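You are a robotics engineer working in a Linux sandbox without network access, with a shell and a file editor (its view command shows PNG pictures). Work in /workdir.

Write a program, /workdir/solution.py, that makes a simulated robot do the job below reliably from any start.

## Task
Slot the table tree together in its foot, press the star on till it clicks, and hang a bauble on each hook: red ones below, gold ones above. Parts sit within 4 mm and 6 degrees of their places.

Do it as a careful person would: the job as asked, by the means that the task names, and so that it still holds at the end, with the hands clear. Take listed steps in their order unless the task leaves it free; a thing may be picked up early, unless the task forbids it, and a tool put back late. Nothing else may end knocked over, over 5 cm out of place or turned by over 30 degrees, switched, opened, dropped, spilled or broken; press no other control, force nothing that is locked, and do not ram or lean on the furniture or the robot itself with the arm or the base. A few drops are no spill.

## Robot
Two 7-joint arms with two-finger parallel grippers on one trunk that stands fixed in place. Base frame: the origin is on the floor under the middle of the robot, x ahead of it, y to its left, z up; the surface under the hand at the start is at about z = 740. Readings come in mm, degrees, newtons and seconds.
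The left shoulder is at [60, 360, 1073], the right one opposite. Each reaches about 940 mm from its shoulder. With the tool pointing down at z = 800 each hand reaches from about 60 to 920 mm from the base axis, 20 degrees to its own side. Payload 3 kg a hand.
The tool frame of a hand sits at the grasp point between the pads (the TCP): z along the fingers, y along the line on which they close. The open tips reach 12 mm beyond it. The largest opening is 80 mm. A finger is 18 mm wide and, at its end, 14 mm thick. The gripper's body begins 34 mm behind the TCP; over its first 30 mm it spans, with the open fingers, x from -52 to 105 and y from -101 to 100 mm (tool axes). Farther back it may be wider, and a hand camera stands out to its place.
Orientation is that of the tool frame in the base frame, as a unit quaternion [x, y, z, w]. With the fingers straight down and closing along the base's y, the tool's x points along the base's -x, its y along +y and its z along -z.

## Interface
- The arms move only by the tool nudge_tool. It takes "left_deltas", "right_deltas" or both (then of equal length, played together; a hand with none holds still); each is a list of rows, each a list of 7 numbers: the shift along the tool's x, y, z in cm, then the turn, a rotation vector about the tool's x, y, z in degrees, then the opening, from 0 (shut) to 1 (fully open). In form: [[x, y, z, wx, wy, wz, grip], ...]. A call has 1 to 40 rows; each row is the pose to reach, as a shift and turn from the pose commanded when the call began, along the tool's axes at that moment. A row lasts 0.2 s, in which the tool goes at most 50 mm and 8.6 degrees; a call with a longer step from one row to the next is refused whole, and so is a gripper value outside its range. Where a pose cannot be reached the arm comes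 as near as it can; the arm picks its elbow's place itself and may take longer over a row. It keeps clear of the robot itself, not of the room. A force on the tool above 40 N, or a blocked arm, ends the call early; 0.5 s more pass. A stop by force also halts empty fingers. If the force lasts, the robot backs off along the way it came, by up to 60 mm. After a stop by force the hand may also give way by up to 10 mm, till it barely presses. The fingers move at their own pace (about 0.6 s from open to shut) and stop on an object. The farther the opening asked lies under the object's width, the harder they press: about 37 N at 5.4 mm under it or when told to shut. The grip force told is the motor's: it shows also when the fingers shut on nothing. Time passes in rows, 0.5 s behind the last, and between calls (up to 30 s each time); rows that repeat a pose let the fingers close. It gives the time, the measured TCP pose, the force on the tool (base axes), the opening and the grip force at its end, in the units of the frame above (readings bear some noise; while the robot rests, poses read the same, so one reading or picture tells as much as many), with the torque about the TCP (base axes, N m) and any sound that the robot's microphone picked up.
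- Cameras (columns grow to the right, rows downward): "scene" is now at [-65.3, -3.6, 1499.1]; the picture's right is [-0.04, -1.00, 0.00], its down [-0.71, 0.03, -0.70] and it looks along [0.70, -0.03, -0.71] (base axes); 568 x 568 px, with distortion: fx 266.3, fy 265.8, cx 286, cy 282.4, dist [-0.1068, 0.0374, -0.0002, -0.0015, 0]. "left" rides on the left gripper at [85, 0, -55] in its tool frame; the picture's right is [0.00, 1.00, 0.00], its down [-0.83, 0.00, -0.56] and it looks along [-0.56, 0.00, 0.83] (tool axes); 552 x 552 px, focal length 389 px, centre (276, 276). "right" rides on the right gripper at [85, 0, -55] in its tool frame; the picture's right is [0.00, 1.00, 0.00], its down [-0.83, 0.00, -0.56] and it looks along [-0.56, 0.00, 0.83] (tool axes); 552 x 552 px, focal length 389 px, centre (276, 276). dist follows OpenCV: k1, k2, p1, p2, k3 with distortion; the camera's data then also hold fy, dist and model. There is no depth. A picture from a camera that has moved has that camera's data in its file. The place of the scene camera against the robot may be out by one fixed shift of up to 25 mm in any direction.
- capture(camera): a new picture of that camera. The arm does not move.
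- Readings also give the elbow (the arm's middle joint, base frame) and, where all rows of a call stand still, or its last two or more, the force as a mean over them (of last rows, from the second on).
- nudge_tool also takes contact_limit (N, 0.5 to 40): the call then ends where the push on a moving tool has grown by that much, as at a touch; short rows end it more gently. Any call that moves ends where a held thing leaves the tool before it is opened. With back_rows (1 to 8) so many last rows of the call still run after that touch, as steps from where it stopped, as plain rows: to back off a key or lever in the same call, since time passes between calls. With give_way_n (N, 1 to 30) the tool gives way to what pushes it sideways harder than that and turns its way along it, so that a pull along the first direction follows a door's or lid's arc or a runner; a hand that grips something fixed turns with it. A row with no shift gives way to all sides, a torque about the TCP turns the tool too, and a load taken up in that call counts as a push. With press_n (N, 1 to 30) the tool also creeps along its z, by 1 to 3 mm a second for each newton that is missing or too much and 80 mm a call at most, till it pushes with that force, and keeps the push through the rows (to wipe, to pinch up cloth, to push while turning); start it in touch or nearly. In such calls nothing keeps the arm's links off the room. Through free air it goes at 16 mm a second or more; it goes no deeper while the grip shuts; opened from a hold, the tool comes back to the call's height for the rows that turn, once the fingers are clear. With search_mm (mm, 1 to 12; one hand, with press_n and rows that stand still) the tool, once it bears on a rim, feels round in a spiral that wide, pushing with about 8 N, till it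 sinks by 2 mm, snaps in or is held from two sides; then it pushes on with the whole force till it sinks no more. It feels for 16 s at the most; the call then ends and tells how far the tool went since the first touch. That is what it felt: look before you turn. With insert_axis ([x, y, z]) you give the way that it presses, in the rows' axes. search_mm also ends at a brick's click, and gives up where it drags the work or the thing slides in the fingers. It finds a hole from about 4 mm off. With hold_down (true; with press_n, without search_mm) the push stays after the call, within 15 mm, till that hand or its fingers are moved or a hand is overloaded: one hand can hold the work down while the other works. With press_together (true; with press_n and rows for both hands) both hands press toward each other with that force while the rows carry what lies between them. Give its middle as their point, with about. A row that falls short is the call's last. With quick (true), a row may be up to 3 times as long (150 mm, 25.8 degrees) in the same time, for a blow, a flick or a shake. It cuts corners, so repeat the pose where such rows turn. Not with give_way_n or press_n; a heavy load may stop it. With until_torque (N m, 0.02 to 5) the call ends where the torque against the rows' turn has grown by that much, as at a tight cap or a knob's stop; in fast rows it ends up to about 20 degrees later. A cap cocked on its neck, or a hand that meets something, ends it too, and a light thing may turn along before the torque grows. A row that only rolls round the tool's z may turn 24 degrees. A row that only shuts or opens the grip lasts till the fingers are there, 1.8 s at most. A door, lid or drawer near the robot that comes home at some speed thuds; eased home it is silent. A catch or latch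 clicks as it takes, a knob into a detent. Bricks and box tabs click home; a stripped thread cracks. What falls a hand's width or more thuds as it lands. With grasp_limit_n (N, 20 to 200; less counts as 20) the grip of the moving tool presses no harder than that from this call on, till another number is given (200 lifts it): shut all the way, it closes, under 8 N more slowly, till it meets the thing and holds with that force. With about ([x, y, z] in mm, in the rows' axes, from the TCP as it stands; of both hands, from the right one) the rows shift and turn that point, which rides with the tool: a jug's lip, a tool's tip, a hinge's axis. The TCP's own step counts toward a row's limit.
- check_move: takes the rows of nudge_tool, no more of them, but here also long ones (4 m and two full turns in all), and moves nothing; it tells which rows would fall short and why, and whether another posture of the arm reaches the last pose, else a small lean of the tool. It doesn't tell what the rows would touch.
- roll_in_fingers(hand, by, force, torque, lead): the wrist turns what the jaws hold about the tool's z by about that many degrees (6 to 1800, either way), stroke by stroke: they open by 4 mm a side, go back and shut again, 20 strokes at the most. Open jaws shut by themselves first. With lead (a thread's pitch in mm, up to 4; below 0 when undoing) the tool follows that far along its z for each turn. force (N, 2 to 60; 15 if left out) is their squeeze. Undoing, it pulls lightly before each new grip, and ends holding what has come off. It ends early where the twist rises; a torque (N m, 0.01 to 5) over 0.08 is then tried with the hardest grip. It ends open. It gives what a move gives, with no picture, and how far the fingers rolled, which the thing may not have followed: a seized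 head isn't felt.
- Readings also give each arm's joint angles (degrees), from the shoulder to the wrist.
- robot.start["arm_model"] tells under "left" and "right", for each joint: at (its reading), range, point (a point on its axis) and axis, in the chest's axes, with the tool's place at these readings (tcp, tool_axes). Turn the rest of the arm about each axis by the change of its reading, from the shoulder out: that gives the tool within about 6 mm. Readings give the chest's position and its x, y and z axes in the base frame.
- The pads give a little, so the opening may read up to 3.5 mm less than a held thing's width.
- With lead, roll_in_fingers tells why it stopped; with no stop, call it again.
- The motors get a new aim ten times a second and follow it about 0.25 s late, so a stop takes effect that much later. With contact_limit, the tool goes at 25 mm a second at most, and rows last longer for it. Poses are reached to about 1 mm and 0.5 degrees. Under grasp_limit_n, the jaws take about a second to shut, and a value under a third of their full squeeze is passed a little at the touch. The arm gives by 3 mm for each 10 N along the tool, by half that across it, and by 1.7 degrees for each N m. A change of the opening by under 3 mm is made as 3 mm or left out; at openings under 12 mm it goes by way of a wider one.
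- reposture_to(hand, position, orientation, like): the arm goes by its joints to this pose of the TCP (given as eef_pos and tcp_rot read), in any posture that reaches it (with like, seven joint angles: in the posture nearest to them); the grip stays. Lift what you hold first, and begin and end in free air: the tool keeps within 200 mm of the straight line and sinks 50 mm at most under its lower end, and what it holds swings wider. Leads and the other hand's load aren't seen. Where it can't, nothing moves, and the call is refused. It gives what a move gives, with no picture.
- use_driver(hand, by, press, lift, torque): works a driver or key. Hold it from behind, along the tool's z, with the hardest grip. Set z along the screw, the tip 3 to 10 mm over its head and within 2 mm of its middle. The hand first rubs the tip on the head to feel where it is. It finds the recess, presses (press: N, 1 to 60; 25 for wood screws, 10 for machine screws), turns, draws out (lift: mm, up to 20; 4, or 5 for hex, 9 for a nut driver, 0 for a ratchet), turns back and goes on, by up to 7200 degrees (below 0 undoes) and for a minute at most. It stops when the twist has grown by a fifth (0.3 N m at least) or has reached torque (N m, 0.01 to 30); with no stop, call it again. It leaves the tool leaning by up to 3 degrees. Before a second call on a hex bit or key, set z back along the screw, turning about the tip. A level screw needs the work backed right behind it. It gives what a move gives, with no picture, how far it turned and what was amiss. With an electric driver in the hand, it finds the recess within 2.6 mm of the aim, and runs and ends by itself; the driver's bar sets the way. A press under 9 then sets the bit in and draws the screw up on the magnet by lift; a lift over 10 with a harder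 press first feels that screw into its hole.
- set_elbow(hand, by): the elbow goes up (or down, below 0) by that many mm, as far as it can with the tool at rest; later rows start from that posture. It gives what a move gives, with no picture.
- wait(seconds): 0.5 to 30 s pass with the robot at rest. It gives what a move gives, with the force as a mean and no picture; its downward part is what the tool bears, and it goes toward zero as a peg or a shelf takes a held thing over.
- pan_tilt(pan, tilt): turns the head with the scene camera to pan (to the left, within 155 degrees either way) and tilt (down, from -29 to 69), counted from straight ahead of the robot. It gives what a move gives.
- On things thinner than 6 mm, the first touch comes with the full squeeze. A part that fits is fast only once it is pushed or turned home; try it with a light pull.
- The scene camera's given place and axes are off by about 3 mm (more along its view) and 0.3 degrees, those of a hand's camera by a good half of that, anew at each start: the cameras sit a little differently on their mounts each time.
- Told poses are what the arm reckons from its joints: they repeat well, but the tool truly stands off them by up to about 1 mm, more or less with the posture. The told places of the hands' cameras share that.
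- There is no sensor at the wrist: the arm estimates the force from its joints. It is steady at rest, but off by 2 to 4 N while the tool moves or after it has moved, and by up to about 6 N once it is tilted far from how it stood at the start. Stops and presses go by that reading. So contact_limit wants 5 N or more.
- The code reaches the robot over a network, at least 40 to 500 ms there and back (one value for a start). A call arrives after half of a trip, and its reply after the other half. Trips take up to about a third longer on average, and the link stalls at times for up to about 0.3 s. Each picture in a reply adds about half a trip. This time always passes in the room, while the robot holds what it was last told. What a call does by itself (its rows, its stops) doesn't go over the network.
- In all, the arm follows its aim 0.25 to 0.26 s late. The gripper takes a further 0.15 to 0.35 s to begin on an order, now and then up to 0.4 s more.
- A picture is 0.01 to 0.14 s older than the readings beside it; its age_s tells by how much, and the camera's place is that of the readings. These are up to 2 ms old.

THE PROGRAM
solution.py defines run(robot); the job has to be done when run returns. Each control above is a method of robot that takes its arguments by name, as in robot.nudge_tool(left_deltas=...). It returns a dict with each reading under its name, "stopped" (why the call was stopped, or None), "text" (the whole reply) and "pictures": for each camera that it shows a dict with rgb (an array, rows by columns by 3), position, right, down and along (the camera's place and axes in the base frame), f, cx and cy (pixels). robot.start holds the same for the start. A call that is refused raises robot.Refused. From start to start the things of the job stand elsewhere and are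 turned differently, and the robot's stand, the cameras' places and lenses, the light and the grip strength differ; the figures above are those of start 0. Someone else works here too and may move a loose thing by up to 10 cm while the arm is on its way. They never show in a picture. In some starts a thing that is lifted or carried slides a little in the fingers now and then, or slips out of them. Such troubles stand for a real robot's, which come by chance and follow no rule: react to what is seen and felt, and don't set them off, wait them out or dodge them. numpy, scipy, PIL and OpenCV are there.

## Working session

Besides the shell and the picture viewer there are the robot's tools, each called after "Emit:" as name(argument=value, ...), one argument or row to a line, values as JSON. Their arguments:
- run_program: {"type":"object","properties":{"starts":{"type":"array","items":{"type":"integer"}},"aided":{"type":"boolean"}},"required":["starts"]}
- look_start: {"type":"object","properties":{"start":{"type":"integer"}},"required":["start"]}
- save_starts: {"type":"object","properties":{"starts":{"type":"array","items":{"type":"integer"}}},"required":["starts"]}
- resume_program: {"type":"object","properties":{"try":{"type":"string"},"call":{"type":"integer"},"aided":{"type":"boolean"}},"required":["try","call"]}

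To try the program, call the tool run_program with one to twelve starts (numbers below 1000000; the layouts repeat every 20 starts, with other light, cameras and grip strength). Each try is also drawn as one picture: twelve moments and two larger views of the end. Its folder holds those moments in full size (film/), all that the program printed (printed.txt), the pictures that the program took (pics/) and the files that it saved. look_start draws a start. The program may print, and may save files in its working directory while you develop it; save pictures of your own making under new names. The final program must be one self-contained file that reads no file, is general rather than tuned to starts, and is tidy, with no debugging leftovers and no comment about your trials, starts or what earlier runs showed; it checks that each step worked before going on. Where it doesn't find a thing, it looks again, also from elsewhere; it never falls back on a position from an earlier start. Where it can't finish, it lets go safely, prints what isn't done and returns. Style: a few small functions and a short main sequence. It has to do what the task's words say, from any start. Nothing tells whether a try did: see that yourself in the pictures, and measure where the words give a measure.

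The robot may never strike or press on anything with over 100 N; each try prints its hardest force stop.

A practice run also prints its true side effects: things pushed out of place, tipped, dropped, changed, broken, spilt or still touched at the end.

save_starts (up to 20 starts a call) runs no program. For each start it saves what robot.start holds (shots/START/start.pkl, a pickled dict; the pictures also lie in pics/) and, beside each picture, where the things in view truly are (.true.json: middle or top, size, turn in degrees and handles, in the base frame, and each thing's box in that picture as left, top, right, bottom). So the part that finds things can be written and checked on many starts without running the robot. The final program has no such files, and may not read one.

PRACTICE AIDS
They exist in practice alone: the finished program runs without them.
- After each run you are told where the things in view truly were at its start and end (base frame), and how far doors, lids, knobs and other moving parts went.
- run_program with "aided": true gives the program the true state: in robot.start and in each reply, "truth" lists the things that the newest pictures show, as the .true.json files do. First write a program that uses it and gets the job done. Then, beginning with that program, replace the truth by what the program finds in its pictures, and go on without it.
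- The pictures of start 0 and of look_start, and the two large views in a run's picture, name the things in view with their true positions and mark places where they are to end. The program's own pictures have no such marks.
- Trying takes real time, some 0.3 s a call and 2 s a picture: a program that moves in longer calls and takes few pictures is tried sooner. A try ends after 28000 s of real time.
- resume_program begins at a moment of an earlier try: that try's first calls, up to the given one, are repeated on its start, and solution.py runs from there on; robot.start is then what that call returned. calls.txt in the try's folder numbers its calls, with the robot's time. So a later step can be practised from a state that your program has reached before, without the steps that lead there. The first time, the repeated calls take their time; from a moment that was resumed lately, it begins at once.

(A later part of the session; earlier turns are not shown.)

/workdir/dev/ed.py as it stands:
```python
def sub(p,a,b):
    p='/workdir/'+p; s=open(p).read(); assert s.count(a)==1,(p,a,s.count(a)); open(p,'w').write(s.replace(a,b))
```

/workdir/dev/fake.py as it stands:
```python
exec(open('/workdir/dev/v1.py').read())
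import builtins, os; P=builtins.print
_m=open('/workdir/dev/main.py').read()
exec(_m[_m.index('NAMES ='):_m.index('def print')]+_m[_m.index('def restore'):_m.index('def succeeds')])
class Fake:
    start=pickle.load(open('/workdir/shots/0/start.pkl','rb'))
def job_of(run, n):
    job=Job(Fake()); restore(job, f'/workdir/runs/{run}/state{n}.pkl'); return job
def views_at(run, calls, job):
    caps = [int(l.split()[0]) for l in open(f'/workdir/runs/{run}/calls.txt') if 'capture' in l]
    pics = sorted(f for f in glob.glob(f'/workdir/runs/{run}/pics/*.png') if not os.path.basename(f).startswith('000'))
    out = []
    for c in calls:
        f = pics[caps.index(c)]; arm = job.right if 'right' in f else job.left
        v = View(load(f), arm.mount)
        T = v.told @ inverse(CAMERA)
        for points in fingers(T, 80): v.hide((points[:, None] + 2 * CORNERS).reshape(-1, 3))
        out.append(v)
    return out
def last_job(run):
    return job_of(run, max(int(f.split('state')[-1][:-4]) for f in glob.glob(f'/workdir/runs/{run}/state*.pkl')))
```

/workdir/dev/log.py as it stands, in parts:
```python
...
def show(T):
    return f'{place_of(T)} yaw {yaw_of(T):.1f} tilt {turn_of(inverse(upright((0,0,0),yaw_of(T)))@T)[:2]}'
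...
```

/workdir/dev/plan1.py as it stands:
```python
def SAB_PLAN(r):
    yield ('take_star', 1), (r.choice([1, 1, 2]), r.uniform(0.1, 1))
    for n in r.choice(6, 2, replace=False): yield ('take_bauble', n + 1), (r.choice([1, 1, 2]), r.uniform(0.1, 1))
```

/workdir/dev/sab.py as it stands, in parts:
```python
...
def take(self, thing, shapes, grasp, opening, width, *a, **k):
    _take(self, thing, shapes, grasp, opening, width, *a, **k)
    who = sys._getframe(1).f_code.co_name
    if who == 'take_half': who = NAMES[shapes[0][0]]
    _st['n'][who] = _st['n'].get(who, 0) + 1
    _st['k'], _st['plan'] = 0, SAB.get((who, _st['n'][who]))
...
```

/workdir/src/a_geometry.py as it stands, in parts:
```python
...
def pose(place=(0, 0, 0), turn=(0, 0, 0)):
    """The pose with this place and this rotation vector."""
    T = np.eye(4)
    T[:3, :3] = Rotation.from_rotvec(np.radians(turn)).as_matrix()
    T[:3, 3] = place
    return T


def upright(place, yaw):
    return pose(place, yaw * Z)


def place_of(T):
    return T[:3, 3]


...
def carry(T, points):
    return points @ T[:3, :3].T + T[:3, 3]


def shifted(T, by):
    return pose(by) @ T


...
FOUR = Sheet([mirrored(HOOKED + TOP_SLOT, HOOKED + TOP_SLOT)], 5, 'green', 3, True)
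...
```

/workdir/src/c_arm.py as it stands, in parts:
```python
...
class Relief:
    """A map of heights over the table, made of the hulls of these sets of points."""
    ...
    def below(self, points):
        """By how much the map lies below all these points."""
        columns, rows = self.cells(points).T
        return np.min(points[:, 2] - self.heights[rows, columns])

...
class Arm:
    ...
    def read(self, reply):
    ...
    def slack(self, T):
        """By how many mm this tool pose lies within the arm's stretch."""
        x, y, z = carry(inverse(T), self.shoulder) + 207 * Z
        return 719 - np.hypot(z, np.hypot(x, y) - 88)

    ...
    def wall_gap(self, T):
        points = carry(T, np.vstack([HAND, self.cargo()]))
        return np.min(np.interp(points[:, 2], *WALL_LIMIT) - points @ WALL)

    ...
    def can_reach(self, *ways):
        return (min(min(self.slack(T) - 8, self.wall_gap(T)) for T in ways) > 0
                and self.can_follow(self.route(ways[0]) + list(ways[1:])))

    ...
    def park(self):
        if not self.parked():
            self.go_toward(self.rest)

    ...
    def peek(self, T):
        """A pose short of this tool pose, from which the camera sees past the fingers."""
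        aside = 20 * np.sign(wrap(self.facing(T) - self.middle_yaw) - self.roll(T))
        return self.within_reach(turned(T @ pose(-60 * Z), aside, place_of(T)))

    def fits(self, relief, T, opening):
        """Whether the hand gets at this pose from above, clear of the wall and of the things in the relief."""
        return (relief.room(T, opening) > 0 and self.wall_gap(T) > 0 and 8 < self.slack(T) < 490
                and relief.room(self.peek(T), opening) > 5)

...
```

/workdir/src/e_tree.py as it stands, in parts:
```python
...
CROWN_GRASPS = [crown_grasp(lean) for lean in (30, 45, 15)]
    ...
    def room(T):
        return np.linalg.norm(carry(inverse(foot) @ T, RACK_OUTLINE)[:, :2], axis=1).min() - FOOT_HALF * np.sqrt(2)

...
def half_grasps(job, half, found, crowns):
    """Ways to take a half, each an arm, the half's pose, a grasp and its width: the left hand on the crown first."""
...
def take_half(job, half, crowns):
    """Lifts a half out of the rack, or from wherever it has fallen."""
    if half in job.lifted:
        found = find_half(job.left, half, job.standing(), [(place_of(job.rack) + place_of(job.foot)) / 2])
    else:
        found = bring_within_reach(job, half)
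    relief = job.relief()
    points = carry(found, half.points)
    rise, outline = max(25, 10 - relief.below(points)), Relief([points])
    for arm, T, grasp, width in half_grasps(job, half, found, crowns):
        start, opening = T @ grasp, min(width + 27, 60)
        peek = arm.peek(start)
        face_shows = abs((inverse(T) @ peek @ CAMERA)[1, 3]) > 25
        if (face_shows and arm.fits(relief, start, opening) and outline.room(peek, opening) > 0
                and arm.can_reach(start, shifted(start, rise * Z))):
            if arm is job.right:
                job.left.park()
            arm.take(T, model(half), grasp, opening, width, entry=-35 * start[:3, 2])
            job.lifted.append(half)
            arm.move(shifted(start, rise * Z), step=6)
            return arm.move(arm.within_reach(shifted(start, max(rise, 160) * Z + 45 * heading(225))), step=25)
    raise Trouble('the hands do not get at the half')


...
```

View /workdir/pics/tmp.png

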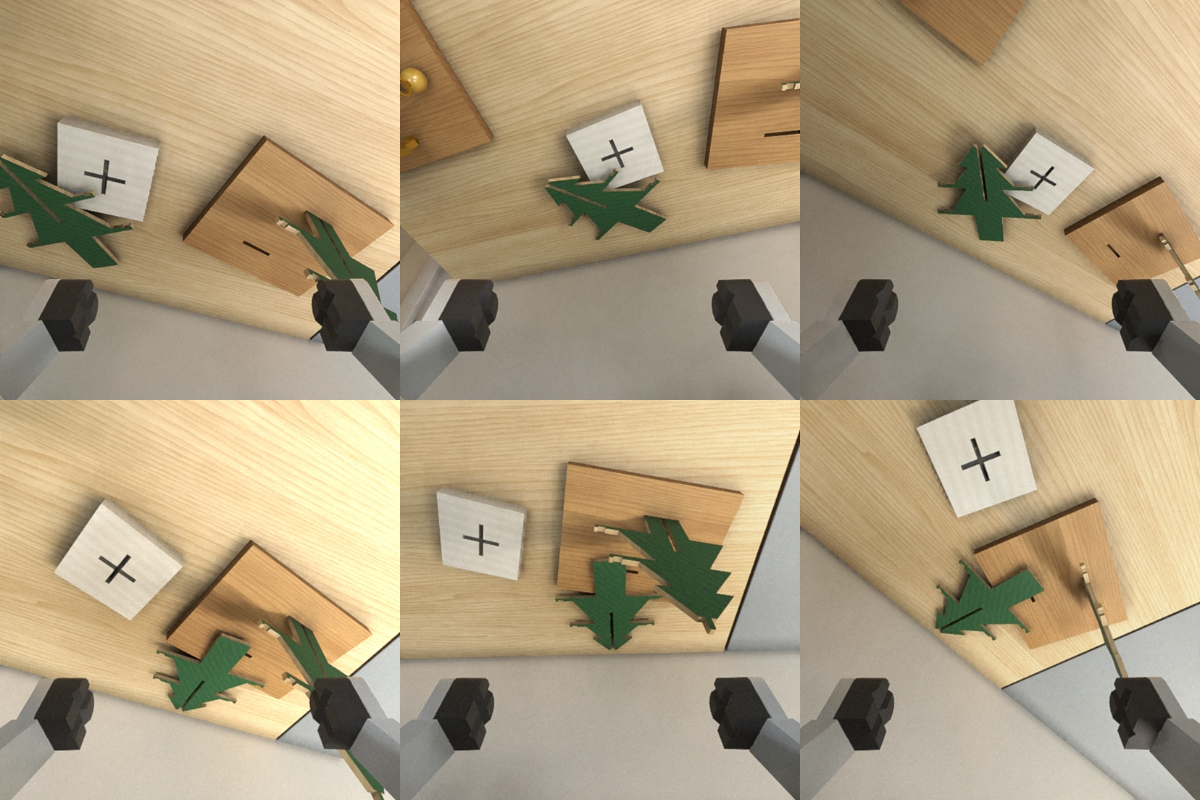

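```bash
cd /workdir && cat > dev/v4.py <<'EOF'
exec(open('/workdir/dev/fake.py').read())
for run,found in (('041_start28',upright((845.3,-119.7,745.8),-93.7)@pose(turn=(82.4,6.3,0))),('041_start29',upright((870.6,117.7,765.9),46.2)@pose(turn=(96.9,-1.1,0)))):
  job=last_job(run)
  relief=job.relief(); points=carry(found,FOUR.points); outline=Relief([points]); P(run,relief.below(points), show(job.rack))
  n=0
  for arm,T,g,w in half_grasps(job,FOUR,found,CROWN_GRASPS):
    s=T@g;o=min(w+27,60)
    if arm.slack(s)>-10 and relief.room(s,o)>-8:
        n+=1
        if n<14:P(arm.side,w,s[:3,2].round(2), s[:3,0].round(1), place_of(s), 'room',round(relief.room(s,o),1),'slack',round(arm.slack(s)),'peek',round(relief.room(arm.peek(s),o)),round(outline.room(arm.peek(s),o)),'wall',round(arm.wall_gap(s)), round(arm.wall_gap(shifted(s,25*Z))))
EOF
python dev/v4.py; grep "check" runs/041_start28/log.txt | cut -c1-250 | head
```

```text
041_start28 -0.5209318654528943 [876.9 136.1 744.7] yaw -145.8 tilt [0. 0.]
right 44 [-0.   0.1 -1. ] [ 1.  0. -0.] [ 797.9 -120.6  756.9] room 1.3 slack 19 peek 46 29 wall -2 -2
right 44 [ 0.1  0.1 -1. ] [ 1. -0.  0.] [ 797.5 -120.6  756.9] room 1.2 slack 35 peek 61 29 wall 5 5
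right 44 [-0.1  0.1 -1. ] [ 1.   0.  -0.1] [ 798.3 -120.6  756.9] room 0.5 slack 2 peek 46 30 wall -8 -8
right 44 [ 0.1  0.1 -1. ] [ 1.  -0.   0.1] [ 797.  -120.6  756.9] room 0.5 slack 50 peek 60 28 wall 8 8
right 44 [ 0.2  0.1 -1. ] [ 1.  -0.   0.2] [ 796.6 -120.6  757.5] room 0.5 slack 64 peek 59 27 wall 11 11
right 44 [ 0.3  0.1 -0.9] [ 1.  -0.   0.3] [ 796.2 -120.6  757.9] room 0.5 slack 76 peek 58 26 wall 14 14
right 44 [ 0.4  0.1 -0.9] [ 0.9 -0.   0.4] [ 795.8 -120.6  758.3] room 0.5 slack 86 peek 56 24 wall 16 16
right 44 [ 0.5  0.1 -0.9] [ 0.9 -0.   0.5] [ 795.4 -120.6  758.6] room 0.5 slack 95 peek 54 22 wall 19 19
left 44 [ 0.6  0.1 -0.8] [ 0.8 -0.   0.6] [ 794.6 -120.6  758.8] room 0.5 slack -8 peek 41 25 wall 25 25
left 44 [ 0.7  0.1 -0.7] [ 0.7 -0.   0.7] [ 794.3 -120.5  758.7] room 0.5 slack -3 peek 35 19 wall 27 27
left 44 [ 0.7  0.1 -0.7] [ 0.7 -0.1  0.7] [ 794.  -120.5  758.5] room 0.5 slack 1 peek 30 14 wall 30 30
left 44 [ 0.8  0.1 -0.6] [ 0.6 -0.1  0.8] [ 793.7 -120.5  758.2] room 0.5 slack 4 peek 26 10 wall 33 33
left 44 [ 0.8  0.  -0.5] [ 0.5 -0.1  0.8] [ 793.5 -120.5  757.8] room -5.3 slack 6 peek 21 -1 wall 35 35
041_start29 1.153348130750146 [890.3 155.9 743.8] yaw -146.9 tilt [0. 0.]
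  #82 check right hand would fall short: row 15, 16, 17, 18, 19, 20, 21, 22, 23, 24, 25, 26, 27, 28, 29, 30, 31, 32, 33 (row 15: the arm would meet the other arm; short by 16.0 mm and 6.0 degrees; another posture
  #83 check right hand would fall short: row 15, 16, 17, 18, 19, 20, 21, 22, 23, 24, 25, 26, 27, 28, 29, 30, 31, 32, 33 (row 15: the arm would meet the other arm; short by 16.0 mm and 6.0 degrees; another posture
  #84 check right hand would fall short: row 15, 16, 17, 18, 19, 20, 21, 22, 23, 24, 25, 26, 27, 28, 29, 30, 31, 32, 33 (row 15: the arm would meet the other arm; short by 18.0 mm and 7.0 degrees; another posture
  #85 check right hand would fall short: row 15, 16, 17, 18, 19, 20, 21, 22, 23, 24, 25, 26, 27, 28, 29, 30, 31, 32, 33 (row 15: the arm would meet the other arm; short by 17.0 mm and 7.0 degrees; another posture
  #86 check right hand would fall short: row 15, 16, 17, 18, 19, 20, 21, 22, 23, 24, 25, 26, 27, 28, 29, 30, 31, 32, 33 (row 15: the arm would meet the other arm; short by 9.0 mm and 4.0 degrees; another posture 
  #108 check right hand would fall short: row 15, 16, 17, 18, 19, 20, 21, 22, 23, 24, 25, 26, 27, 28, 29, 30, 31, 32, 33 (row 15: the arm would meet the other arm; short by 17.0 mm and 7.0 degrees; another posture
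  #109 check right hand would fall short: row 15, 16, 17, 18, 19, 20, 21, 22, 23, 24, 25, 26, 27, 28, 29, 30, 31, 32, 33 (row 15: the arm would meet the other arm; short by 16.0 mm and 6.0 degrees; another posture
  #110 check right hand would fall short: row 15, 16, 17, 18, 19, 20, 21, 22, 23, 24, 25, 26, 27, 28, 29, 30, 31, 32, 33 (row 15: the arm would meet the other arm; short by 18.0 mm and 7.0 degrees; another posture
  #111 check right hand would fall short: row 15, 16, 17, 18, 19, 20, 21, 22, 23, 24, 25, 26, 27, 28, 29, 30, 31, 32, 33 (row 15: the arm would meet the other arm; short by 17.0 mm and 7.0 degrees; another posture
  #112 check right hand would fall short: row 15, 16, 17, 18, 19, 20, 21, 22, 23, 24, 25, 26, 27, 28, 29, 30, 31, 32, 33 (row 15: the arm would meet the other arm; short by 16.0 mm and 7.0 degrees; another posture
```

```bash
cd /workdir && cat > /tmp/e.py <<'EOF'
exec(open('/workdir/dev/ed.py').read())
sub('src/e_tree.py','''        if (face_shows and arm.fits(relief, start, opening) and outline.room(peek, opening) > 0
                and arm.can_reach(start, shifted(start, rise * Z))):
            if arm is job.right:
                job.left.park()
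            arm.take(''','''        if not (face_shows and arm.fits(relief, start, opening) and outline.room(peek, opening) > 0):
            continue
        if arm is job.right:
            job.left.park()
        if arm.can_reach(start, shifted(start, rise * Z)):
            arm.take(''')
EOF
python /tmp/e.py; python build.py dev/log.py dev/main.py dev/plan1.py dev/sab.py
```

```text
(no output)
```

Emit:
run_program(
  starts=[20,21,23,24,27,31],
  aided=true,
)

```text
start 20: the program ran to its end; ended at 1332 s after 809 calls; force stops 0; side effects: none; picture: runs/042_start20/film.png
truly, at the start (base frame, mm): tree foot middle [730.0, -47.0, 750.0], turned -164.0 degrees; four-hook tree half middle [837.0, 201.0, 844.0], turned -131.0 degrees; two-hook tree half middle [791.0, 270.0, 850.0], turned -131.0 degrees; hanging bauble middle [489.0, -112.0, 776.0], turned -122.0 degrees; hanging bauble middle [508.0, -194.0, 776.0], turned -122.0 degrees; hanging bauble middle [457.0, -162.0, 776.0], turned -122.0 degrees; hanging bauble middle [540.0, -143.0, 776.0], turned -122.0 degrees; hanging bauble middle [426.0, -213.0, 776.0], turned -122.0 degrees; hanging bauble middle [477.0, -245.0, 776.0], turned -122.0 degrees; tree star middle [559.0, -226.0, 785.0], turned 148.0 degrees; bauble board middle [508.0, -194.0, 751.0], turned -122.0 degrees; tree board middle [818.0, 240.0, 748.0], turned -131.0 degrees
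truly, at the end (base frame, mm): tree foot middle [730.0, -51.0, 750.0], turned -165.0 degrees; four-hook tree half middle [730.0, -51.0, 846.0], turned -164.0 degrees; two-hook tree half middle [727.0, -40.0, 852.0], turned 105.0 degrees; hanging bauble middle [710.0, 24.0, 795.0], turned 105.0 degrees; hanging bauble middle [657.0, -73.0, 796.0], turned -161.0 degrees; hanging bauble middle [714.0, 12.0, 855.0], turned 105.0 degrees; hanging bauble middle [670.0, -68.0, 855.0], turned -163.0 degrees; hanging bauble middle [790.0, -33.0, 855.0], turned 18.0 degrees; tree star middle [730.0, -50.0, 975.0], turned 74.0 degrees; bauble board middle [508.0, -194.0, 751.0], turned -122.0 degrees
DROP: press_star call 159 from [ 560.1 -226.   815.3]
press_star: the held thing left the tool
DROP: hang_bauble call 368 from [ 508.3 -193.9  813.1]
hang_bauble: the held thing left the tool
DROP: hang_bauble call 546 from [ 425.9 -213.4  826. ]
hang_bauble: the held thing left the tool
check_baubles: the red bauble is nowhere to be seen
check_baubles: the red bauble is nowhere to be seen
check_baubles: the red bauble is nowhere to be seen
check_baubles: the red bauble is nowhere to be seen
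Not done: make sure that all baubles hang.

start 21: the program ran to its end; ended at 1065 s after 761 calls; force stops 0; side effects: tree bauble5 on the floor; picture: runs/042_start21/film.png
truly, at the start (base frame, mm): tree foot middle [702.0, 13.0, 750.0], turned -148.0 degrees; four-hook tree half middle [923.0, 104.0, 844.0], turned -153.0 degrees; two-hook tree half middle [905.0, 185.0, 850.0], turned -153.0 degrees; hanging bauble middle [460.0, -58.0, 776.0], turned -99.0 degrees; hanging bauble middle [510.0, -126.0, 776.0], turned -99.0 degrees; hanging bauble middle [451.0, -117.0, 776.0], turned -99.0 degrees; hanging bauble middle [520.0, -67.0, 776.0], turned -99.0 degrees; hanging bauble middle [442.0, -176.0, 776.0], turned -99.0 degrees; hanging bauble middle [501.0, -185.0, 776.0], turned -99.0 degrees; tree star middle [570.0, -135.0, 785.0], turned 171.0 degrees; bauble board middle [510.0, -126.0, 751.0], turned -99.0 degrees
truly, at the end (base frame, mm): tree foot middle [700.0, 17.0, 750.0], turned -43.0 degrees; four-hook tree half middle [700.0, 17.0, 846.0], turned -42.0 degrees; two-hook tree half middle [693.0, 9.0, 852.0], turned -133.0 degrees; hanging bauble middle [643.0, 69.0, 795.0], turned 138.0 degrees; hanging bauble middle [647.0, -40.0, 795.0], turned -134.0 degrees; hanging bauble middle [653.0, 60.0, 855.0], turned 138.0 degrees; hanging bauble middle [658.0, -29.0, 855.0], turned -133.0 degrees; hanging bauble middle [257.0, -492.0, 11.0], turned 16.0 degrees; hanging bauble middle [520.0, -134.0, 766.0], turned 79.0 degrees; tree star middle [700.0, 17.0, 975.0], turned -175.0 degrees; bauble board middle [511.0, -126.0, 751.0], turned -99.0 degrees
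DROP: press_star call 213 from [ 569.8 -135.7  803.4]
press_star: the held thing left the tool
hang_bauble: stopped in row 5 (right hand): the held thing left the tool; the commanded pose is now the measur
DROP: hang_bauble call 358 from [460.3 -57.5 813. ]
hang_bauble: the held thing left the tool
DROP: hang_bauble call 519 from [ 500.8 -185.2  800.2]
hang_bauble: the held thing left the tool
hang_bauble: stopped in row 5 (right hand): the held thing left the tool; the commanded pose is now the measur
hang_bauble: the red bauble is nowhere to be seen
hang_bauble: the red bauble is nowhere to be seen
hang_bauble: the red bauble is nowhere to be seen
hang_bauble: the red bauble is nowhere to be seen
Not done: hang a red bauble on the near side, hang a gold bauble on the near side, make sure that all baubles

start 23: the program ran to its end; ended at 967 s after 670 calls; force stops 0; side effects: none; picture: runs/042_start23/film.png
truly, at the start (base frame, mm): tree foot middle [754.0, 6.0, 750.0], turned -130.0 degrees; four-hook tree half middle [846.0, 214.0, 844.0], turned -116.0 degrees; two-hook tree half middle [784.0, 268.0, 850.0], turned -116.0 degrees; hanging bauble middle [422.0, -43.0, 776.0], turned -119.0 degrees; hanging bauble middle [445.0, -125.0, 776.0], turned -119.0 degrees; hanging bauble middle [393.0, -95.0, 776.0], turned -119.0 degrees; hanging bauble middle [474.0, -73.0, 776.0], turned -119.0 degrees; hanging bauble middle [363.0, -148.0, 776.0], turned -119.0 degrees; hanging bauble middle [415.0, -177.0, 776.0], turned -119.0 degrees; tree star middle [497.0, -155.0, 785.0], turned 151.0 degrees; bauble board middle [445.0, -125.0, 751.0], turned -119.0 degrees
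truly, at the end (base frame, mm): tree foot middle [751.0, 3.0, 750.0], turned -132.0 degrees; four-hook tree half middle [751.0, 3.0, 846.0], turned -132.0 degrees; two-hook tree half middle [743.0, 10.0, 852.0], turned 137.0 degrees; hanging bauble middle [695.0, 55.0, 795.0], turned 137.0 degrees; hanging bauble middle [702.0, -55.0, 796.0], turned -131.0 degrees; hanging bauble middle [706.0, 45.0, 855.0], turned 137.0 degrees; hanging bauble middle [793.0, 50.0, 855.0], turned 50.0 degrees; hanging bauble middle [803.0, 61.0, 795.0], turned 51.0 degrees; hanging bauble middle [709.0, -44.0, 855.0], turned 54.0 degrees; tree star middle [751.0, 3.0, 975.0], turned 76.0 degrees; bauble board middle [445.0, -125.0, 751.0], turned -119.0 degrees
DROP: press_star call 165 from [ 496.7 -153.4  958.2]
press_star: the held thing left the tool
DROP: hang_bauble call 292 from [ 420.6 -175.   826.2]
hang_bauble: the held thing left the tool
DROP: hang_bauble call 332 from [393.  -95.4 812.9]
hang_bauble: the held thing left the tool
The tree is done.

start 24: the program ran to its end; ended at 620 s after 406 calls; force stops 0; side effects: none; picture: runs/042_start24/film.png
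truly, at the start (base frame, mm): tree foot middle [722.0, 8.0, 750.0], turned -146.0 degrees; four-hook tree half middle [858.0, 118.0, 844.0], turned -167.0 degrees; two-hook tree half middle [861.0, 201.0, 850.0], turned -167.0 degrees; hanging bauble middle [605.0, -95.0, 776.0], turned -154.0 degrees; hanging bauble middle [577.0, -175.0, 776.0], turned -154.0 degrees; hanging bauble middle [551.0, -121.0, 776.0], turned -154.0 degrees; hanging bauble middle [631.0, -149.0, 776.0], turned -154.0 degrees; hanging bauble middle [497.0, -147.0, 776.0], turned -154.0 degrees; hanging bauble middle [523.0, -201.0, 776.0], turned -154.0 degrees; tree star middle [604.0, -229.0, 785.0], turned 116.0 degrees; bauble board middle [577.0, -175.0, 751.0], turned -154.0 degrees
truly, at the end (base frame, mm): tree foot middle [721.0, 11.0, 750.0], turned 23.0 degrees; four-hook tree half middle [721.0, 10.0, 846.0], turned 23.0 degrees; two-hook tree half middle [725.0, 0.0, 852.0], turned -67.0 degrees; hanging bauble middle [565.0, -208.0, 768.0], turned 57.0 degrees; hanging bauble middle [591.0, -208.0, 769.0], turned -160.0 degrees; hanging bauble middle [551.0, -120.0, 776.0], turned -140.0 degrees; hanging bauble middle [629.0, -149.0, 776.0], turned -147.0 degrees; hanging bauble middle [569.0, -179.0, 773.0], turned -167.0 degrees; hanging bauble middle [522.0, -200.0, 776.0], turned -143.0 degrees; tree star middle [721.0, 10.0, 975.0], turned -111.0 degrees; bauble board middle [576.0, -174.0, 751.0], turned -155.0 degrees
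DROP: press_star call 155 from [ 602.3 -229.   816.1]
press_star: the held thing left the tool
DROP: hang_bauble call 247 from [ 495.4 -146.   826.1]
hang_bauble: the held thing left the tool
DROP: hang_bauble call 287 from [ 575.2 -174.6  825.3]
hang_bauble: the held thing left the tool
hang_bauble: the hand has no room to pick it up
hang_bauble: the hand has no room to pick it up
Not done: hang a red bauble on the far side, hang a gold bauble on the far side, hang a red bauble on the left

start 27: the program ran to its end; ended at 673 s after 366 calls; force stops 0; side effects: none; picture: runs/042_start27/film.png
truly, at the start (base frame, mm): tree foot middle [677.0, 4.0, 750.0], turned -114.0 degrees; four-hook tree half middle [930.0, 73.0, 844.0], turned -146.0 degrees; two-hook tree half middle [904.0, 152.0, 850.0], turned -146.0 degrees; hanging bauble middle [525.0, -77.0, 776.0], turned -118.0 degrees; hanging bauble middle [549.0, -158.0, 776.0], turned -118.0 degrees; hanging bauble middle [496.0, -130.0, 776.0], turned -118.0 degrees; hanging bauble middle [577.0, -105.0, 776.0], turned -118.0 degrees; hanging bauble middle [468.0, -182.0, 776.0], turned -118.0 degrees; hanging bauble middle [521.0, -211.0, 776.0], turned -118.0 degrees; tree star middle [602.0, -187.0, 785.0], turned 152.0 degrees; bauble board middle [549.0, -158.0, 751.0], turned -118.0 degrees
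truly, at the end (base frame, mm): tree foot middle [677.0, 4.0, 750.0], turned -114.0 degrees; four-hook tree half middle [677.0, 4.0, 846.0], turned -114.0 degrees; two-hook tree half middle [667.0, 9.0, 852.0], turned 156.0 degrees; hanging bauble middle [525.0, -77.0, 776.0], turned -118.0 degrees; hanging bauble middle [549.0, -158.0, 776.0], turned -118.0 degrees; hanging bauble middle [497.0, -130.0, 776.0], turned -118.0 degrees; hanging bauble middle [578.0, -106.0, 776.0], turned -118.0 degrees; hanging bauble middle [468.0, -183.0, 776.0], turned -118.0 degrees; hanging bauble middle [521.0, -211.0, 776.0], turned -118.0 degrees; tree star middle [635.0, -213.0, 757.0], turned -28.0 degrees; bauble board middle [549.0, -158.0, 751.0], turned -118.0 degrees
DROP: press_star call 215 from [ 602.6 -187.4  817. ]
press_star: the held thing left the tool
press_star: the star is nowhere to be seen
press_star: the hand has no room to pick it up
press_star: the hand has no room to pick it up
Not done: press the star on, hang a red bauble on the far side, hang a gold bauble on the far side, hang a red

start 31: the program ran to its end; ended at 411 s after 306 calls; force stops 0; side effects: none; picture: runs/042_start31/film.png
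truly, at the start (base frame, mm): tree foot middle [728.0, -4.0, 750.0], turned -158.0 degrees; four-hook tree half middle [944.0, 93.0, 844.0], turned -105.0 degrees; two-hook tree half middle [872.0, 134.0, 850.0], turned -105.0 degrees; hanging bauble middle [528.0, -88.0, 776.0], turned -134.0 degrees; hanging bauble middle [530.0, -173.0, 776.0], turned -134.0 degrees; hanging bauble middle [487.0, -131.0, 776.0], turned -134.0 degrees; hanging bauble middle [572.0, -129.0, 776.0], turned -134.0 degrees; hanging bauble middle [446.0, -175.0, 776.0], turned -134.0 degrees; hanging bauble middle [489.0, -216.0, 776.0], turned -134.0 degrees; tree star middle [574.0, -214.0, 785.0], turned 136.0 degrees; bauble board middle [530.0, -173.0, 751.0], turned -134.0 degrees
truly, at the end (base frame, mm): tree foot middle [728.0, -4.0, 750.0], turned -158.0 degrees; four-hook tree half middle [727.0, -5.0, 846.0], turned -158.0 degrees; two-hook tree half middle [724.0, 5.0, 852.0], turned 112.0 degrees; hanging bauble middle [529.0, -88.0, 776.0], turned -134.0 degrees; hanging bauble middle [531.0, -173.0, 776.0], turned -134.0 degrees; hanging bauble middle [487.0, -132.0, 776.0], turned -134.0 degrees; hanging bauble middle [572.0, -130.0, 776.0], turned -134.0 degrees; hanging bauble middle [446.0, -175.0, 776.0], turned -134.0 degrees; hanging bauble middle [489.0, -217.0, 776.0], turned -134.0 degrees; tree star middle [558.0, -170.0, 762.0], turned -135.0 degrees; bauble board middle [531.0, -173.0, 751.0], turned -134.0 degrees
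DROP: press_star call 191 from [ 574.  -214.7  814.6]
press_star: the held thing left the tool
press_star: stopped in row 5 (right hand): the held thing left the tool; the commanded pose is now the measure
press_star: the hand has no room to pick it up
press_star: the hand has no room to pick it up
Not done: press the star on, hang a red bauble on the far side, hang a gold bauble on the far side, hang a red
```

```bash
cd /workdir && grep -n "^==\|hung\|DROP\|^hang\|^check" runs/042_start20/log.txt | cut -c1-150 | head -60
```

```text
1:== survey [] call 0 t 0.0
33:== slot_half ['four'] call 40 t 58.2
83:== slot_half ['two'] call 85 t 139.2
143:== press_star [] call 140 t 246.4
162:DROP: press_star call 159 from [ 560.1 -226.   815.3]
217:== hang_bauble ['far', 'red'] call 208 t 361.5
225:hung far red [0. 0. 0.] yaw 0.0 tilt [-0.  0.] 0.0
287:hung far red [ 1.4 -2.3 -0.9] yaw 0.0 tilt [ 0. -0.] 0.8157894736842105
288:== hang_bauble ['far', 'gold'] call 275 t 474.6
296:hung far gold [0. 0. 0.] yaw 0.0 tilt [-0. -0.] 0.0
343:hung far gold [ 0.4 -1.9  0.4] yaw -0.0 tilt [-0.  0.] 0.5789473684210527
344:== hang_bauble ['left', 'red'] call 326 t 553.6
352:hung left red [0. 0. 0.] yaw -0.0 tilt [-0.  0.] 0.0
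386:DROP: hang_bauble call 368 from [ 508.3 -193.9  813.1]
390:hang_bauble: the held thing left the tool
404:hung left red [-0.  0.  0.] yaw 0.0 tilt [0. 0.] 0.0
436:hung left red [ 1.6 -0.8 -0.8] yaw 0.0 tilt [0. 0.] 0.7948717948717948
437:== hang_bauble ['left', 'gold'] call 417 t 705.1
445:hung left gold [-0.  0. -0.] yaw -0.0 tilt [ 0. -0.] 0.0
477:hung left gold [ 1.5 -1.8 -1.4] yaw -0.0 tilt [ 0. -0.] 0.8157894736842105
478:== hang_bauble ['near', 'red'] call 452 t 758.0
486:hung near red [0. 0. 0.] yaw 0.0 tilt [-0.  0.] 0.0
564:DROP: hang_bauble call 546 from [ 425.9 -213.4  826. ]
568:hang_bauble: the held thing left the tool
582:hung near red [-0.  0.  0.] yaw -0.0 tilt [-0.  0.] 0.0
614:hung near red [ 1.5 -3.2 -0.4] yaw -0.0 tilt [-0.  0.] 0.8157894736842105
615:== hang_bauble ['near', 'gold'] call 595 t 1017.5
623:hung near gold [0. 0. 0.] yaw 0.0 tilt [0. 0.] 0.0
655:hung near gold [ 0.1 -0.1 -0.6] yaw 0.0 tilt [0. 0.] 0.6052631578947368
656:== check_baubles [] call 630 t 1070.2
662:hung far red [-0.  0.  0.] yaw 0.0 tilt [0. 0.] 0.0
664:hung far red [-0.  0.  0.] yaw 0.0 tilt [0. 0.] 0.0
666:hung far gold [0. 0. 0.] yaw 0.0 tilt [0. 0.] 0.0
668:hung far gold [-0.  -0.9  0.1] yaw 0.0 tilt [0. 0.] 0.08
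670:hung left red [-0.3  0.2 -0.1] yaw -0.0 tilt [-0.  0.] 0.6486486486486487
672:hung left gold [-2.5  0.6 -0.3] yaw -0.0 tilt [-0.  0.] 1.0
674:hung near red [ 1.1 -2.4  0.3] yaw 0.0 tilt [0. 0.] 0.7837837837837838
676:hung near gold [ 0.6 -0.6  0.2] yaw 0.0 tilt [0. 0.] 0.6428571428571429
684:hung far red [-0.  0.  0.] yaw -0.0 tilt [-0.  0.] 0.0
708:check_baubles: the red bauble is nowhere to be seen
720:hung far red [-0.  0.  0.] yaw -0.0 tilt [-0.  0.] 0.0
722:hung far red [-0.  0.  0.] yaw -0.0 tilt [-0.  0.] 0.0
724:hung far gold [ 0. -0.  0.] yaw -0.0 tilt [-0.  0.] 0.0
726:hung far gold [-0.  -0.4  0.1] yaw -0.0 tilt [-0.  0.] 0.04
728:hung left red [-0.3  0.3 -0. ] yaw 0.0 tilt [-0. -0.] 0.6666666666666666
730:hung left gold [-2.5  0.5 -0.4] yaw 0.0 tilt [-0. -0.] 0.9444444444444444
732:hung near red [ 1.  -2.6  0.4] yaw 0.0 tilt [-0. -0.] 0.7222222222222222
734:hung near gold [0.1 0.7 0.2] yaw 0.0 tilt [-0. -0.] 0.7142857142857143
742:hung far red [ 0. -0. -0.] yaw 0.0 tilt [ 0. -0.] 0.0
763:check_baubles: the red bauble is nowhere to be seen
775:hung far red [ 0. -0. -0.] yaw 0.0 tilt [ 0. -0.] 0.0
777:hung far red [ 0. -0. -0.] yaw 0.0 tilt [ 0. -0.] 0.0
779:hung far gold [ 0. -0.  0.] yaw 0.0 tilt [ 0. -0.] 0.0
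781:hung far gold [-0.  -0.7  0.1] yaw 0.0 tilt [ 0. -0.] 0.04
783:hung left red [ 0.3  0.3 -0.1] yaw 0.0 tilt [-0.  0.] 0.6857142857142857
785:hung left gold [-1.9  0.6 -0.3] yaw 0.0 tilt [-0.  0.] 0.9411764705882353
787:hung near red [ 0.9 -2.9  0.2] yaw 0.0 tilt [-0.  0.] 0.8648648648648649
789:hung near gold [-0.   0.4  0.2] yaw 0.0 tilt [-0.  0.] 0.7241379310344828
797:hung far red [ 0. -0. -0.] yaw -0.0 tilt [-0. -0.] 0.0
818:check_baubles: the red bauble is nowhere to be seen
```

View /workdir/runs/042_start20/film.png

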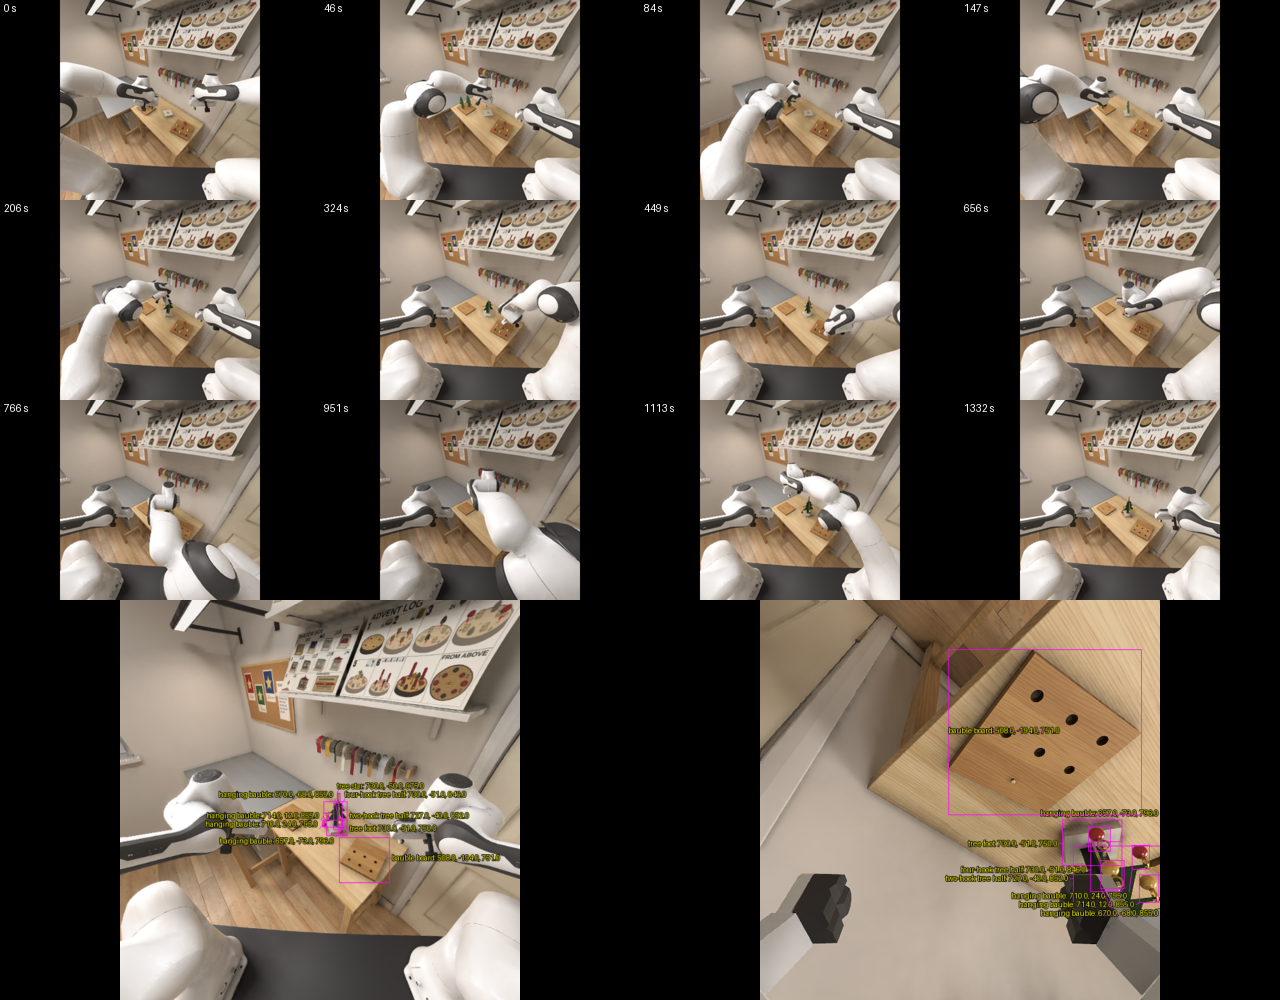

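```bash
cd /workdir && echo --21; grep -n "spot_baubles\|DROP\|^hang\|GRIP\|heard\|^==" runs/042_start21/log.txt | sed -n '/call 519/,$p' | cut -c1-200 | head -16; echo --24;  grep -n "spot_baubles\|DROP\|^hang\|GRIP\|heard\|^==" runs/042_start24/log.txt | sed -n '/call 247/,$p' | cut -c1-220 | head -24; for s in 27 31; do echo --$s; grep -n "spot_anyhow\|DROP\|^press\|GRIP\|heard\|^==\|check" runs/042_start$s/log.txt | sed -n '/DROP/,$p' | cut -c1-200 | head -24; done
```

```text
--21
526:DROP: hang_bauble call 519 from [ 500.8 -185.2  800.2]
528:  #521 GRIP right w=0.0 t=762.0 p=[498.8, -188.3, 871.6]
530:hang_bauble: the held thing left the tool
549:  spot_baubles g[520. -67. 767.]y-101t1 g[ 496. -178.  770.]y62t49
554:  spot_baubles g[519. -67. 767.]y-98t3 g[ 496. -178.  768.]y66t50
560:  #558 GRIP right w=18.5 t=811.6 p=[483.7, -162.4, 788.8]
563:hang_bauble: stopped in row 5 (right hand): the held thing left the tool; the commanded pose is now the measured one
582:  spot_baubles g[520. -67. 767.]y79t3 g[ 511. -138.  770.]y83t109
587:  spot_baubles g[520. -67. 766.]y-98t3 g[ 511. -139.  769.]y-94t105
593:  #596 GRIP right w=18.8 t=861.2 p=[517.4, -70.1, 794.7]
610:== hang_bauble ['near', 'red'] call 606 t 873.8
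623:  spot_baubles g[ 511. -138.  769.]y-101t110
626:  spot_baubles g[ 512. -139.  766.]y72t109
629:  spot_baubles 
632:  spot_baubles g[ 514. -138.  765.]y73t111
635:  spot_baubles 
--24
252:DROP: hang_bauble call 247 from [ 495.4 -146.   826.1]
254:  #249 GRIP right w=0.0 t=372.8 p=[492.8, -148.3, 884.0]
256:hang_bauble: the held thing left the tool
275:  spot_baubles r[ 521. -145.  768.]y-73t101 r[603. -94. 765.]y-148t4 r[ 575. -174.  765.]y-146t3 g[ 629. -148.  765.]y33t6 g[ 520. -200.  767.]y-139t3 g[ 549. -120.  766.]y39t3
280:  spot_baubles r[ 522. -145.  768.]y-72t100 r[604. -94. 765.]y-147t3 r[ 575. -175.  765.]y-147t4 g[ 521. -200.  766.]y-138t3 g[ 630. -149.  765.]y-146t5 g[ 549. -120.  765.]y-141t3
286:  #286 GRIP right w=18.6 t=428.4 p=[571.3, -177.8, 792.8]
289:DROP: hang_bauble call 287 from [ 575.2 -174.6  825.3]
291:  #289 GRIP right w=0.0 t=433.9 p=[571.5, -177.1, 883.0]
293:hang_bauble: the held thing left the tool
312:  spot_baubles r[ 586. -199.  769.]y-161t89 r[ 521. -145.  769.]y107t101 r[603. -94. 766.]y31t4 g[ 629. -149.  766.]y33t5 g[ 521. -200.  765.]y-148t4 g[ 549. -120.  766.]y-139t3
317:  spot_baubles r[ 522. -145.  768.]y-70t101 r[ 587. -200.  768.]y-170t56 r[604. -95. 765.]y33t2 g[ 630. -149.  765.]y33t5 g[ 550. -121.  766.]y-39t76
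323:  #327 GRIP right w=24.3 t=490.5 p=[604.7, -95.0, 771.1]
334:  spot_baubles r[ 554. -189.  769.]y-151t68 r[ 521. -145.  769.]y107t100 r[ 587. -199.  768.]y18t87 g[ 629. -148.  765.]y-146t6 g[ 549. -120.  766.]y-140t3 g[ 521. -199.  765.]y-152t5
339:  spot_baubles r[ 556. -189.  767.]y-153t64 r[ 522. -145.  768.]y-71t101 r[ 588. -199.  768.]y20t88 g[ 630. -149.  765.]y123t60 g[ 550. -120.  765.]y38t3 g[ 522. -200.  766.]y-148t4
345:  #353 GRIP right w=24.3 t=537.4 p=[522.7, -144.5, 773.8]
357:  spot_baubles r[ 587. -199.  769.]y-162t88 r[ 556. -202.  768.]y-120t100 r[ 574. -175.  767.]y-172t54 g[ 629. -149.  766.]y-146t6 g[ 549. -120.  766.]y-138t4 g[ 521. -200.  766.]y-147t4
362:  spot_baubles r[ 556. -202.  768.]y57t98 r[ 587. -199.  768.]y-160t90 g[ 521. -200.  766.]y36t3 g[ 549. -120.  765.]y40t4 g[ 630. -149.  765.]y-147t4
363:hang_bauble: the hand has no room to pick it up
382:  spot_baubles r[ 556. -201.  768.]y59t97 r[ 587. -198.  769.]y18t87 r[ 574. -174.  767.]y-172t54 g[ 629. -148.  766.]y32t6 g[ 549. -120.  766.]y41t4 g[ 521. -199.  765.]y-146t4
387:  spot_baubles r[ 575. -174.  766.]y-169t53 r[ 587. -199.  769.]y-160t89 r[ 556. -202.  769.]y-120t101 g[ 521. -200.  766.]y37t3 g[ 630. -149.  766.]y-148t4 g[ 550. -120.  766.]y40t4
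388:hang_bauble: the hand has no room to pick it up
389:== clear_hands [] call 404 t 613.4
--27
210:DROP: press_star call 215 from [ 602.6 -187.4  817. ]
212:  #217 GRIP right w=0.0 t=417.0 p=[602.0, -187.7, 882.7]
214:press_star: the held thing left the tool
239:  spot_anyhow 0.52 [ 624.8 -186.9  760.3] yaw -150.6 tilt [-109.4   11.1]
246:  spot_anyhow 0.47 [ 618.2 -190.7  769.5] yaw 36.7 tilt [113.1  -4.5]
250:  spot_anyhow 0.55 [ 501.  -127.1  795.9] yaw 5.2 tilt [-174.6    0.5]
257:  spot_anyhow 0.38 [ 505.  -121.8  748.3] yaw -25.6 tilt [13.2 -5.3]
270:  spot_anyhow 0.54 [ 617.8 -192.2  771. ] yaw 35.9 tilt [112.9  -5.7]
277:  spot_anyhow 0.49 [ 620.9 -191.   765.7] yaw 34.2 tilt [112.4  -8.9]
278:press_star: the star is nowhere to be seen
303:  spot_anyhow 0.47 [ 617.9 -190.9  770.7] yaw 37.6 tilt [113.2  -1.7]
310:  spot_anyhow 0.57 [ 619.  -190.6  768.3] yaw 40.4 tilt [111.9   4. ]
311:press_star: the hand has no room to pick it up
339:  spot_anyhow 0.46 [ 497.7 -132.7  825.6] yaw -50.7 tilt [-169.7    0.9]
340:  spot_anyhow 0.55 [ 626.7 -199.6  748.8] yaw 47.2 tilt [16.9 -6.4]
341:  spot_anyhow 0.30 [847.3 106.3 768. ] yaw 4.0 tilt [107.2 -28.5]
348:  spot_anyhow 0.69 [ 618.2 -193.9  771.3] yaw 46.2 tilt [116.7   4.5]
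349:press_star: the hand has no room to pick it up
350:== clear_hands [] call 364 t 665.1
--31
198:DROP: press_star call 191 from [ 574.  -214.7  814.6]
200:  #193 GRIP right w=0.0 t=264.7 p=[573.3, -213.9, 880.4]
202:press_star: the held thing left the tool
224:  #223 GRIP right w=8.0 t=303.1 p=[574.0, -215.2, 789.6]
227:  #226 t=306.2 r 15  p=[560.6, -202.7, 997.6] F=[-1.2, -0.9, -0.4] w=0.0 q=[0, -4, 17, 141, 24, 28, -49] heard: thud | stopped in row 5 (right hand): the held thing left the tool; the commanded po
228:press_star: stopped in row 5 (right hand): the held thing left the tool; the commanded pose is now the measured one
253:  spot_anyhow 0.74 [ 558.7 -197.   752.5] yaw 172.2 tilt [79.5  1.9]
260:  spot_anyhow 0.61 [ 555.6 -198.8  758.5] yaw 170.7 tilt [86.4 18.9]
261:press_star: the hand has no room to pick it up
286:  spot_anyhow 0.70 [ 551.9 -198.6  765.1] yaw -43.6 tilt [-25.1 -50. ]
293:  spot_anyhow 0.62 [ 555.5 -198.8  759. ] yaw 176.9 tilt [81.8 -1.3]
294:press_star: the hand has no room to pick it up
295:== clear_hands [] call 304 t 404.3
```

```bash
cd /workdir && python - <<'EOF'
import cv2,glob,numpy as np
ims=[]
for s in (24,27,31):
    f=sorted(glob.glob(f'/workdir/runs/042_start{s}/pics/*right.png'))
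    ims+=[cv2.resize(cv2.imread(x)[60:400,106:446],(460,460),interpolation=cv2.INTER_CUBIC) for x in f[-2:]]
cv2.imwrite('/workdir/pics/tmp.png',np.vstack([np.hstack(ims[0::2]),np.hstack(ims[1::2])]))
EOF
grep -n "spot_baubles\|DROP\|^hang\|GRIP\|heard\|^==" runs/042_start21/log.txt | sed -n '/hang_bauble/,/call 519/p' | cut -c1-200 | head -44
```

```text
261:== hang_bauble ['far', 'red'] call 262 t 413.1
274:  spot_baubles r[ 442. -177.  767.]y-96t3 r[ 511. -126.  766.]y-99t3 r[461. -58. 767.]y84t4 g[ 451. -117.  767.]y82t4 g[520. -67. 767.]y-100t3 g[ 501. -185.  767.]y-94t5
280:  #282 GRIP right w=8.0 t=437.6 p=[700.5, 13.4, 985.0]
295:  #298 GRIP right w=8.0 t=465.9 p=[699.2, 12.6, 984.2]
309:  spot_baubles r[ 441. -176.  767.]y-99t4 r[460. -58. 767.]y82t3 r[ 510. -126.  766.]y-98t1 g[519. -67. 767.]y-154t52 g[ 501. -185.  767.]y-99t4 g[ 451. -117.  767.]y-98t4
315:  #319 GRIP right w=18.8 t=492.7 p=[439.0, -180.3, 794.9]
318:hang_bauble: stopped in row 5 (right hand): the held thing left the tool; the commanded pose is now the measured one
337:  spot_baubles r[ 511. -126.  767.]y83t4 r[461. -58. 766.]y-96t3 g[ 451. -117.  767.]y-97t3 g[520. -67. 766.]y81t3 g[ 501. -185.  766.]y72t3
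342:  spot_baubles r[ 511. -126.  766.]y77t3 r[460. -57. 766.]y83t2 g[ 501. -186.  768.]y156t155 g[ 451. -117.  766.]y83t4 g[520. -67. 767.]y82t3
348:  #357 GRIP right w=18.8 t=546.1 p=[459.4, -61.4, 794.1]
351:DROP: hang_bauble call 358 from [460.3 -57.5 813. ]
353:  #360 GRIP right w=0.0 t=550.7 p=[459.6, -60.8, 884.2]
355:hang_bauble: the held thing left the tool
374:  spot_baubles r[ 511. -126.  766.]y-98t3 r[460. -58. 766.]y-96t8 g[ 451. -117.  767.]y83t3 g[520. -66. 767.]y-100t1 g[ 501. -185.  766.]y-92t5
379:  spot_baubles r[ 511. -126.  766.]y-100t4 r[460. -58. 766.]y-98t7 g[ 501. -186.  768.]y-160t156 g[520. -67. 766.]y82t3 g[ 451. -117.  767.]y86t5
385:  #397 GRIP right w=18.5 t=603.2 p=[457.4, -61.1, 794.4]
402:== hang_bauble ['far', 'gold'] call 407 t 616.4
415:  spot_baubles r[ 511. -126.  767.]y-98t3 g[ 451. -117.  767.]y83t3 g[520. -67. 767.]y-101t2 g[ 501. -186.  767.]y-100t4
420:  spot_baubles r[ 511. -126.  766.]y81t4 g[ 502. -185.  766.]y-109t3 g[520. -67. 766.]y81t3 g[ 451. -117.  766.]y-98t4
426:  #432 GRIP right w=18.5 t=647.3 p=[449.2, -120.2, 795.1]
443:== hang_bauble ['left', 'red'] call 442 t 659.9
456:  spot_baubles r[ 511. -126.  766.]y-99t2 g[520. -67. 767.]y-100t3 g[ 501. -186.  767.]y-94t4
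462:  #462 GRIP right w=8.0 t=685.1 p=[698.4, 13.1, 983.4]
476:  spot_baubles r[ 511. -126.  766.]y82t3 g[ 502. -185.  765.]y87t5 g[520. -67. 766.]y-97t1
482:  #483 GRIP right w=18.5 t=714.4 p=[508.8, -129.0, 793.5]
499:== hang_bauble ['left', 'gold'] call 493 t 727.7
512:  spot_baubles g[520. -67. 766.]y77t3 g[ 502. -185.  766.]y88t5
517:  spot_baubles g[519. -67. 767.]y-99t2 g[ 501. -185.  767.]y-98t4
523:  #518 GRIP right w=18.5 t=757.5 p=[499.1, -188.6, 794.7]
526:DROP: hang_bauble call 519 from [ 500.8 -185.2  800.2]
530:hang_bauble: the held thing left the tool
549:  spot_baubles g[520. -67. 767.]y-101t1 g[ 496. -178.  770.]y62t49
554:  spot_baubles g[519. -67. 767.]y-98t3 g[ 496. -178.  768.]y66t50
560:  #558 GRIP right w=18.5 t=811.6 p=[483.7, -162.4, 788.8]
563:hang_bauble: stopped in row 5 (right hand): the held thing left the tool; the commanded pose is now the measured one
582:  spot_baubles g[520. -67. 767.]y79t3 g[ 511. -138.  770.]y83t109
587:  spot_baubles g[520. -67. 766.]y-98t3 g[ 511. -139.  769.]y-94t105
593:  #596 GRIP right w=18.8 t=861.2 p=[517.4, -70.1, 794.7]
610:== hang_bauble ['near', 'red'] call 606 t 873.8
623:  spot_baubles g[ 511. -138.  769.]y-101t110
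626:  spot_baubles g[ 512. -139.  766.]y72t109
629:  spot_baubles 
632:  spot_baubles g[ 514. -138.  765.]y73t111
635:  spot_baubles 
```

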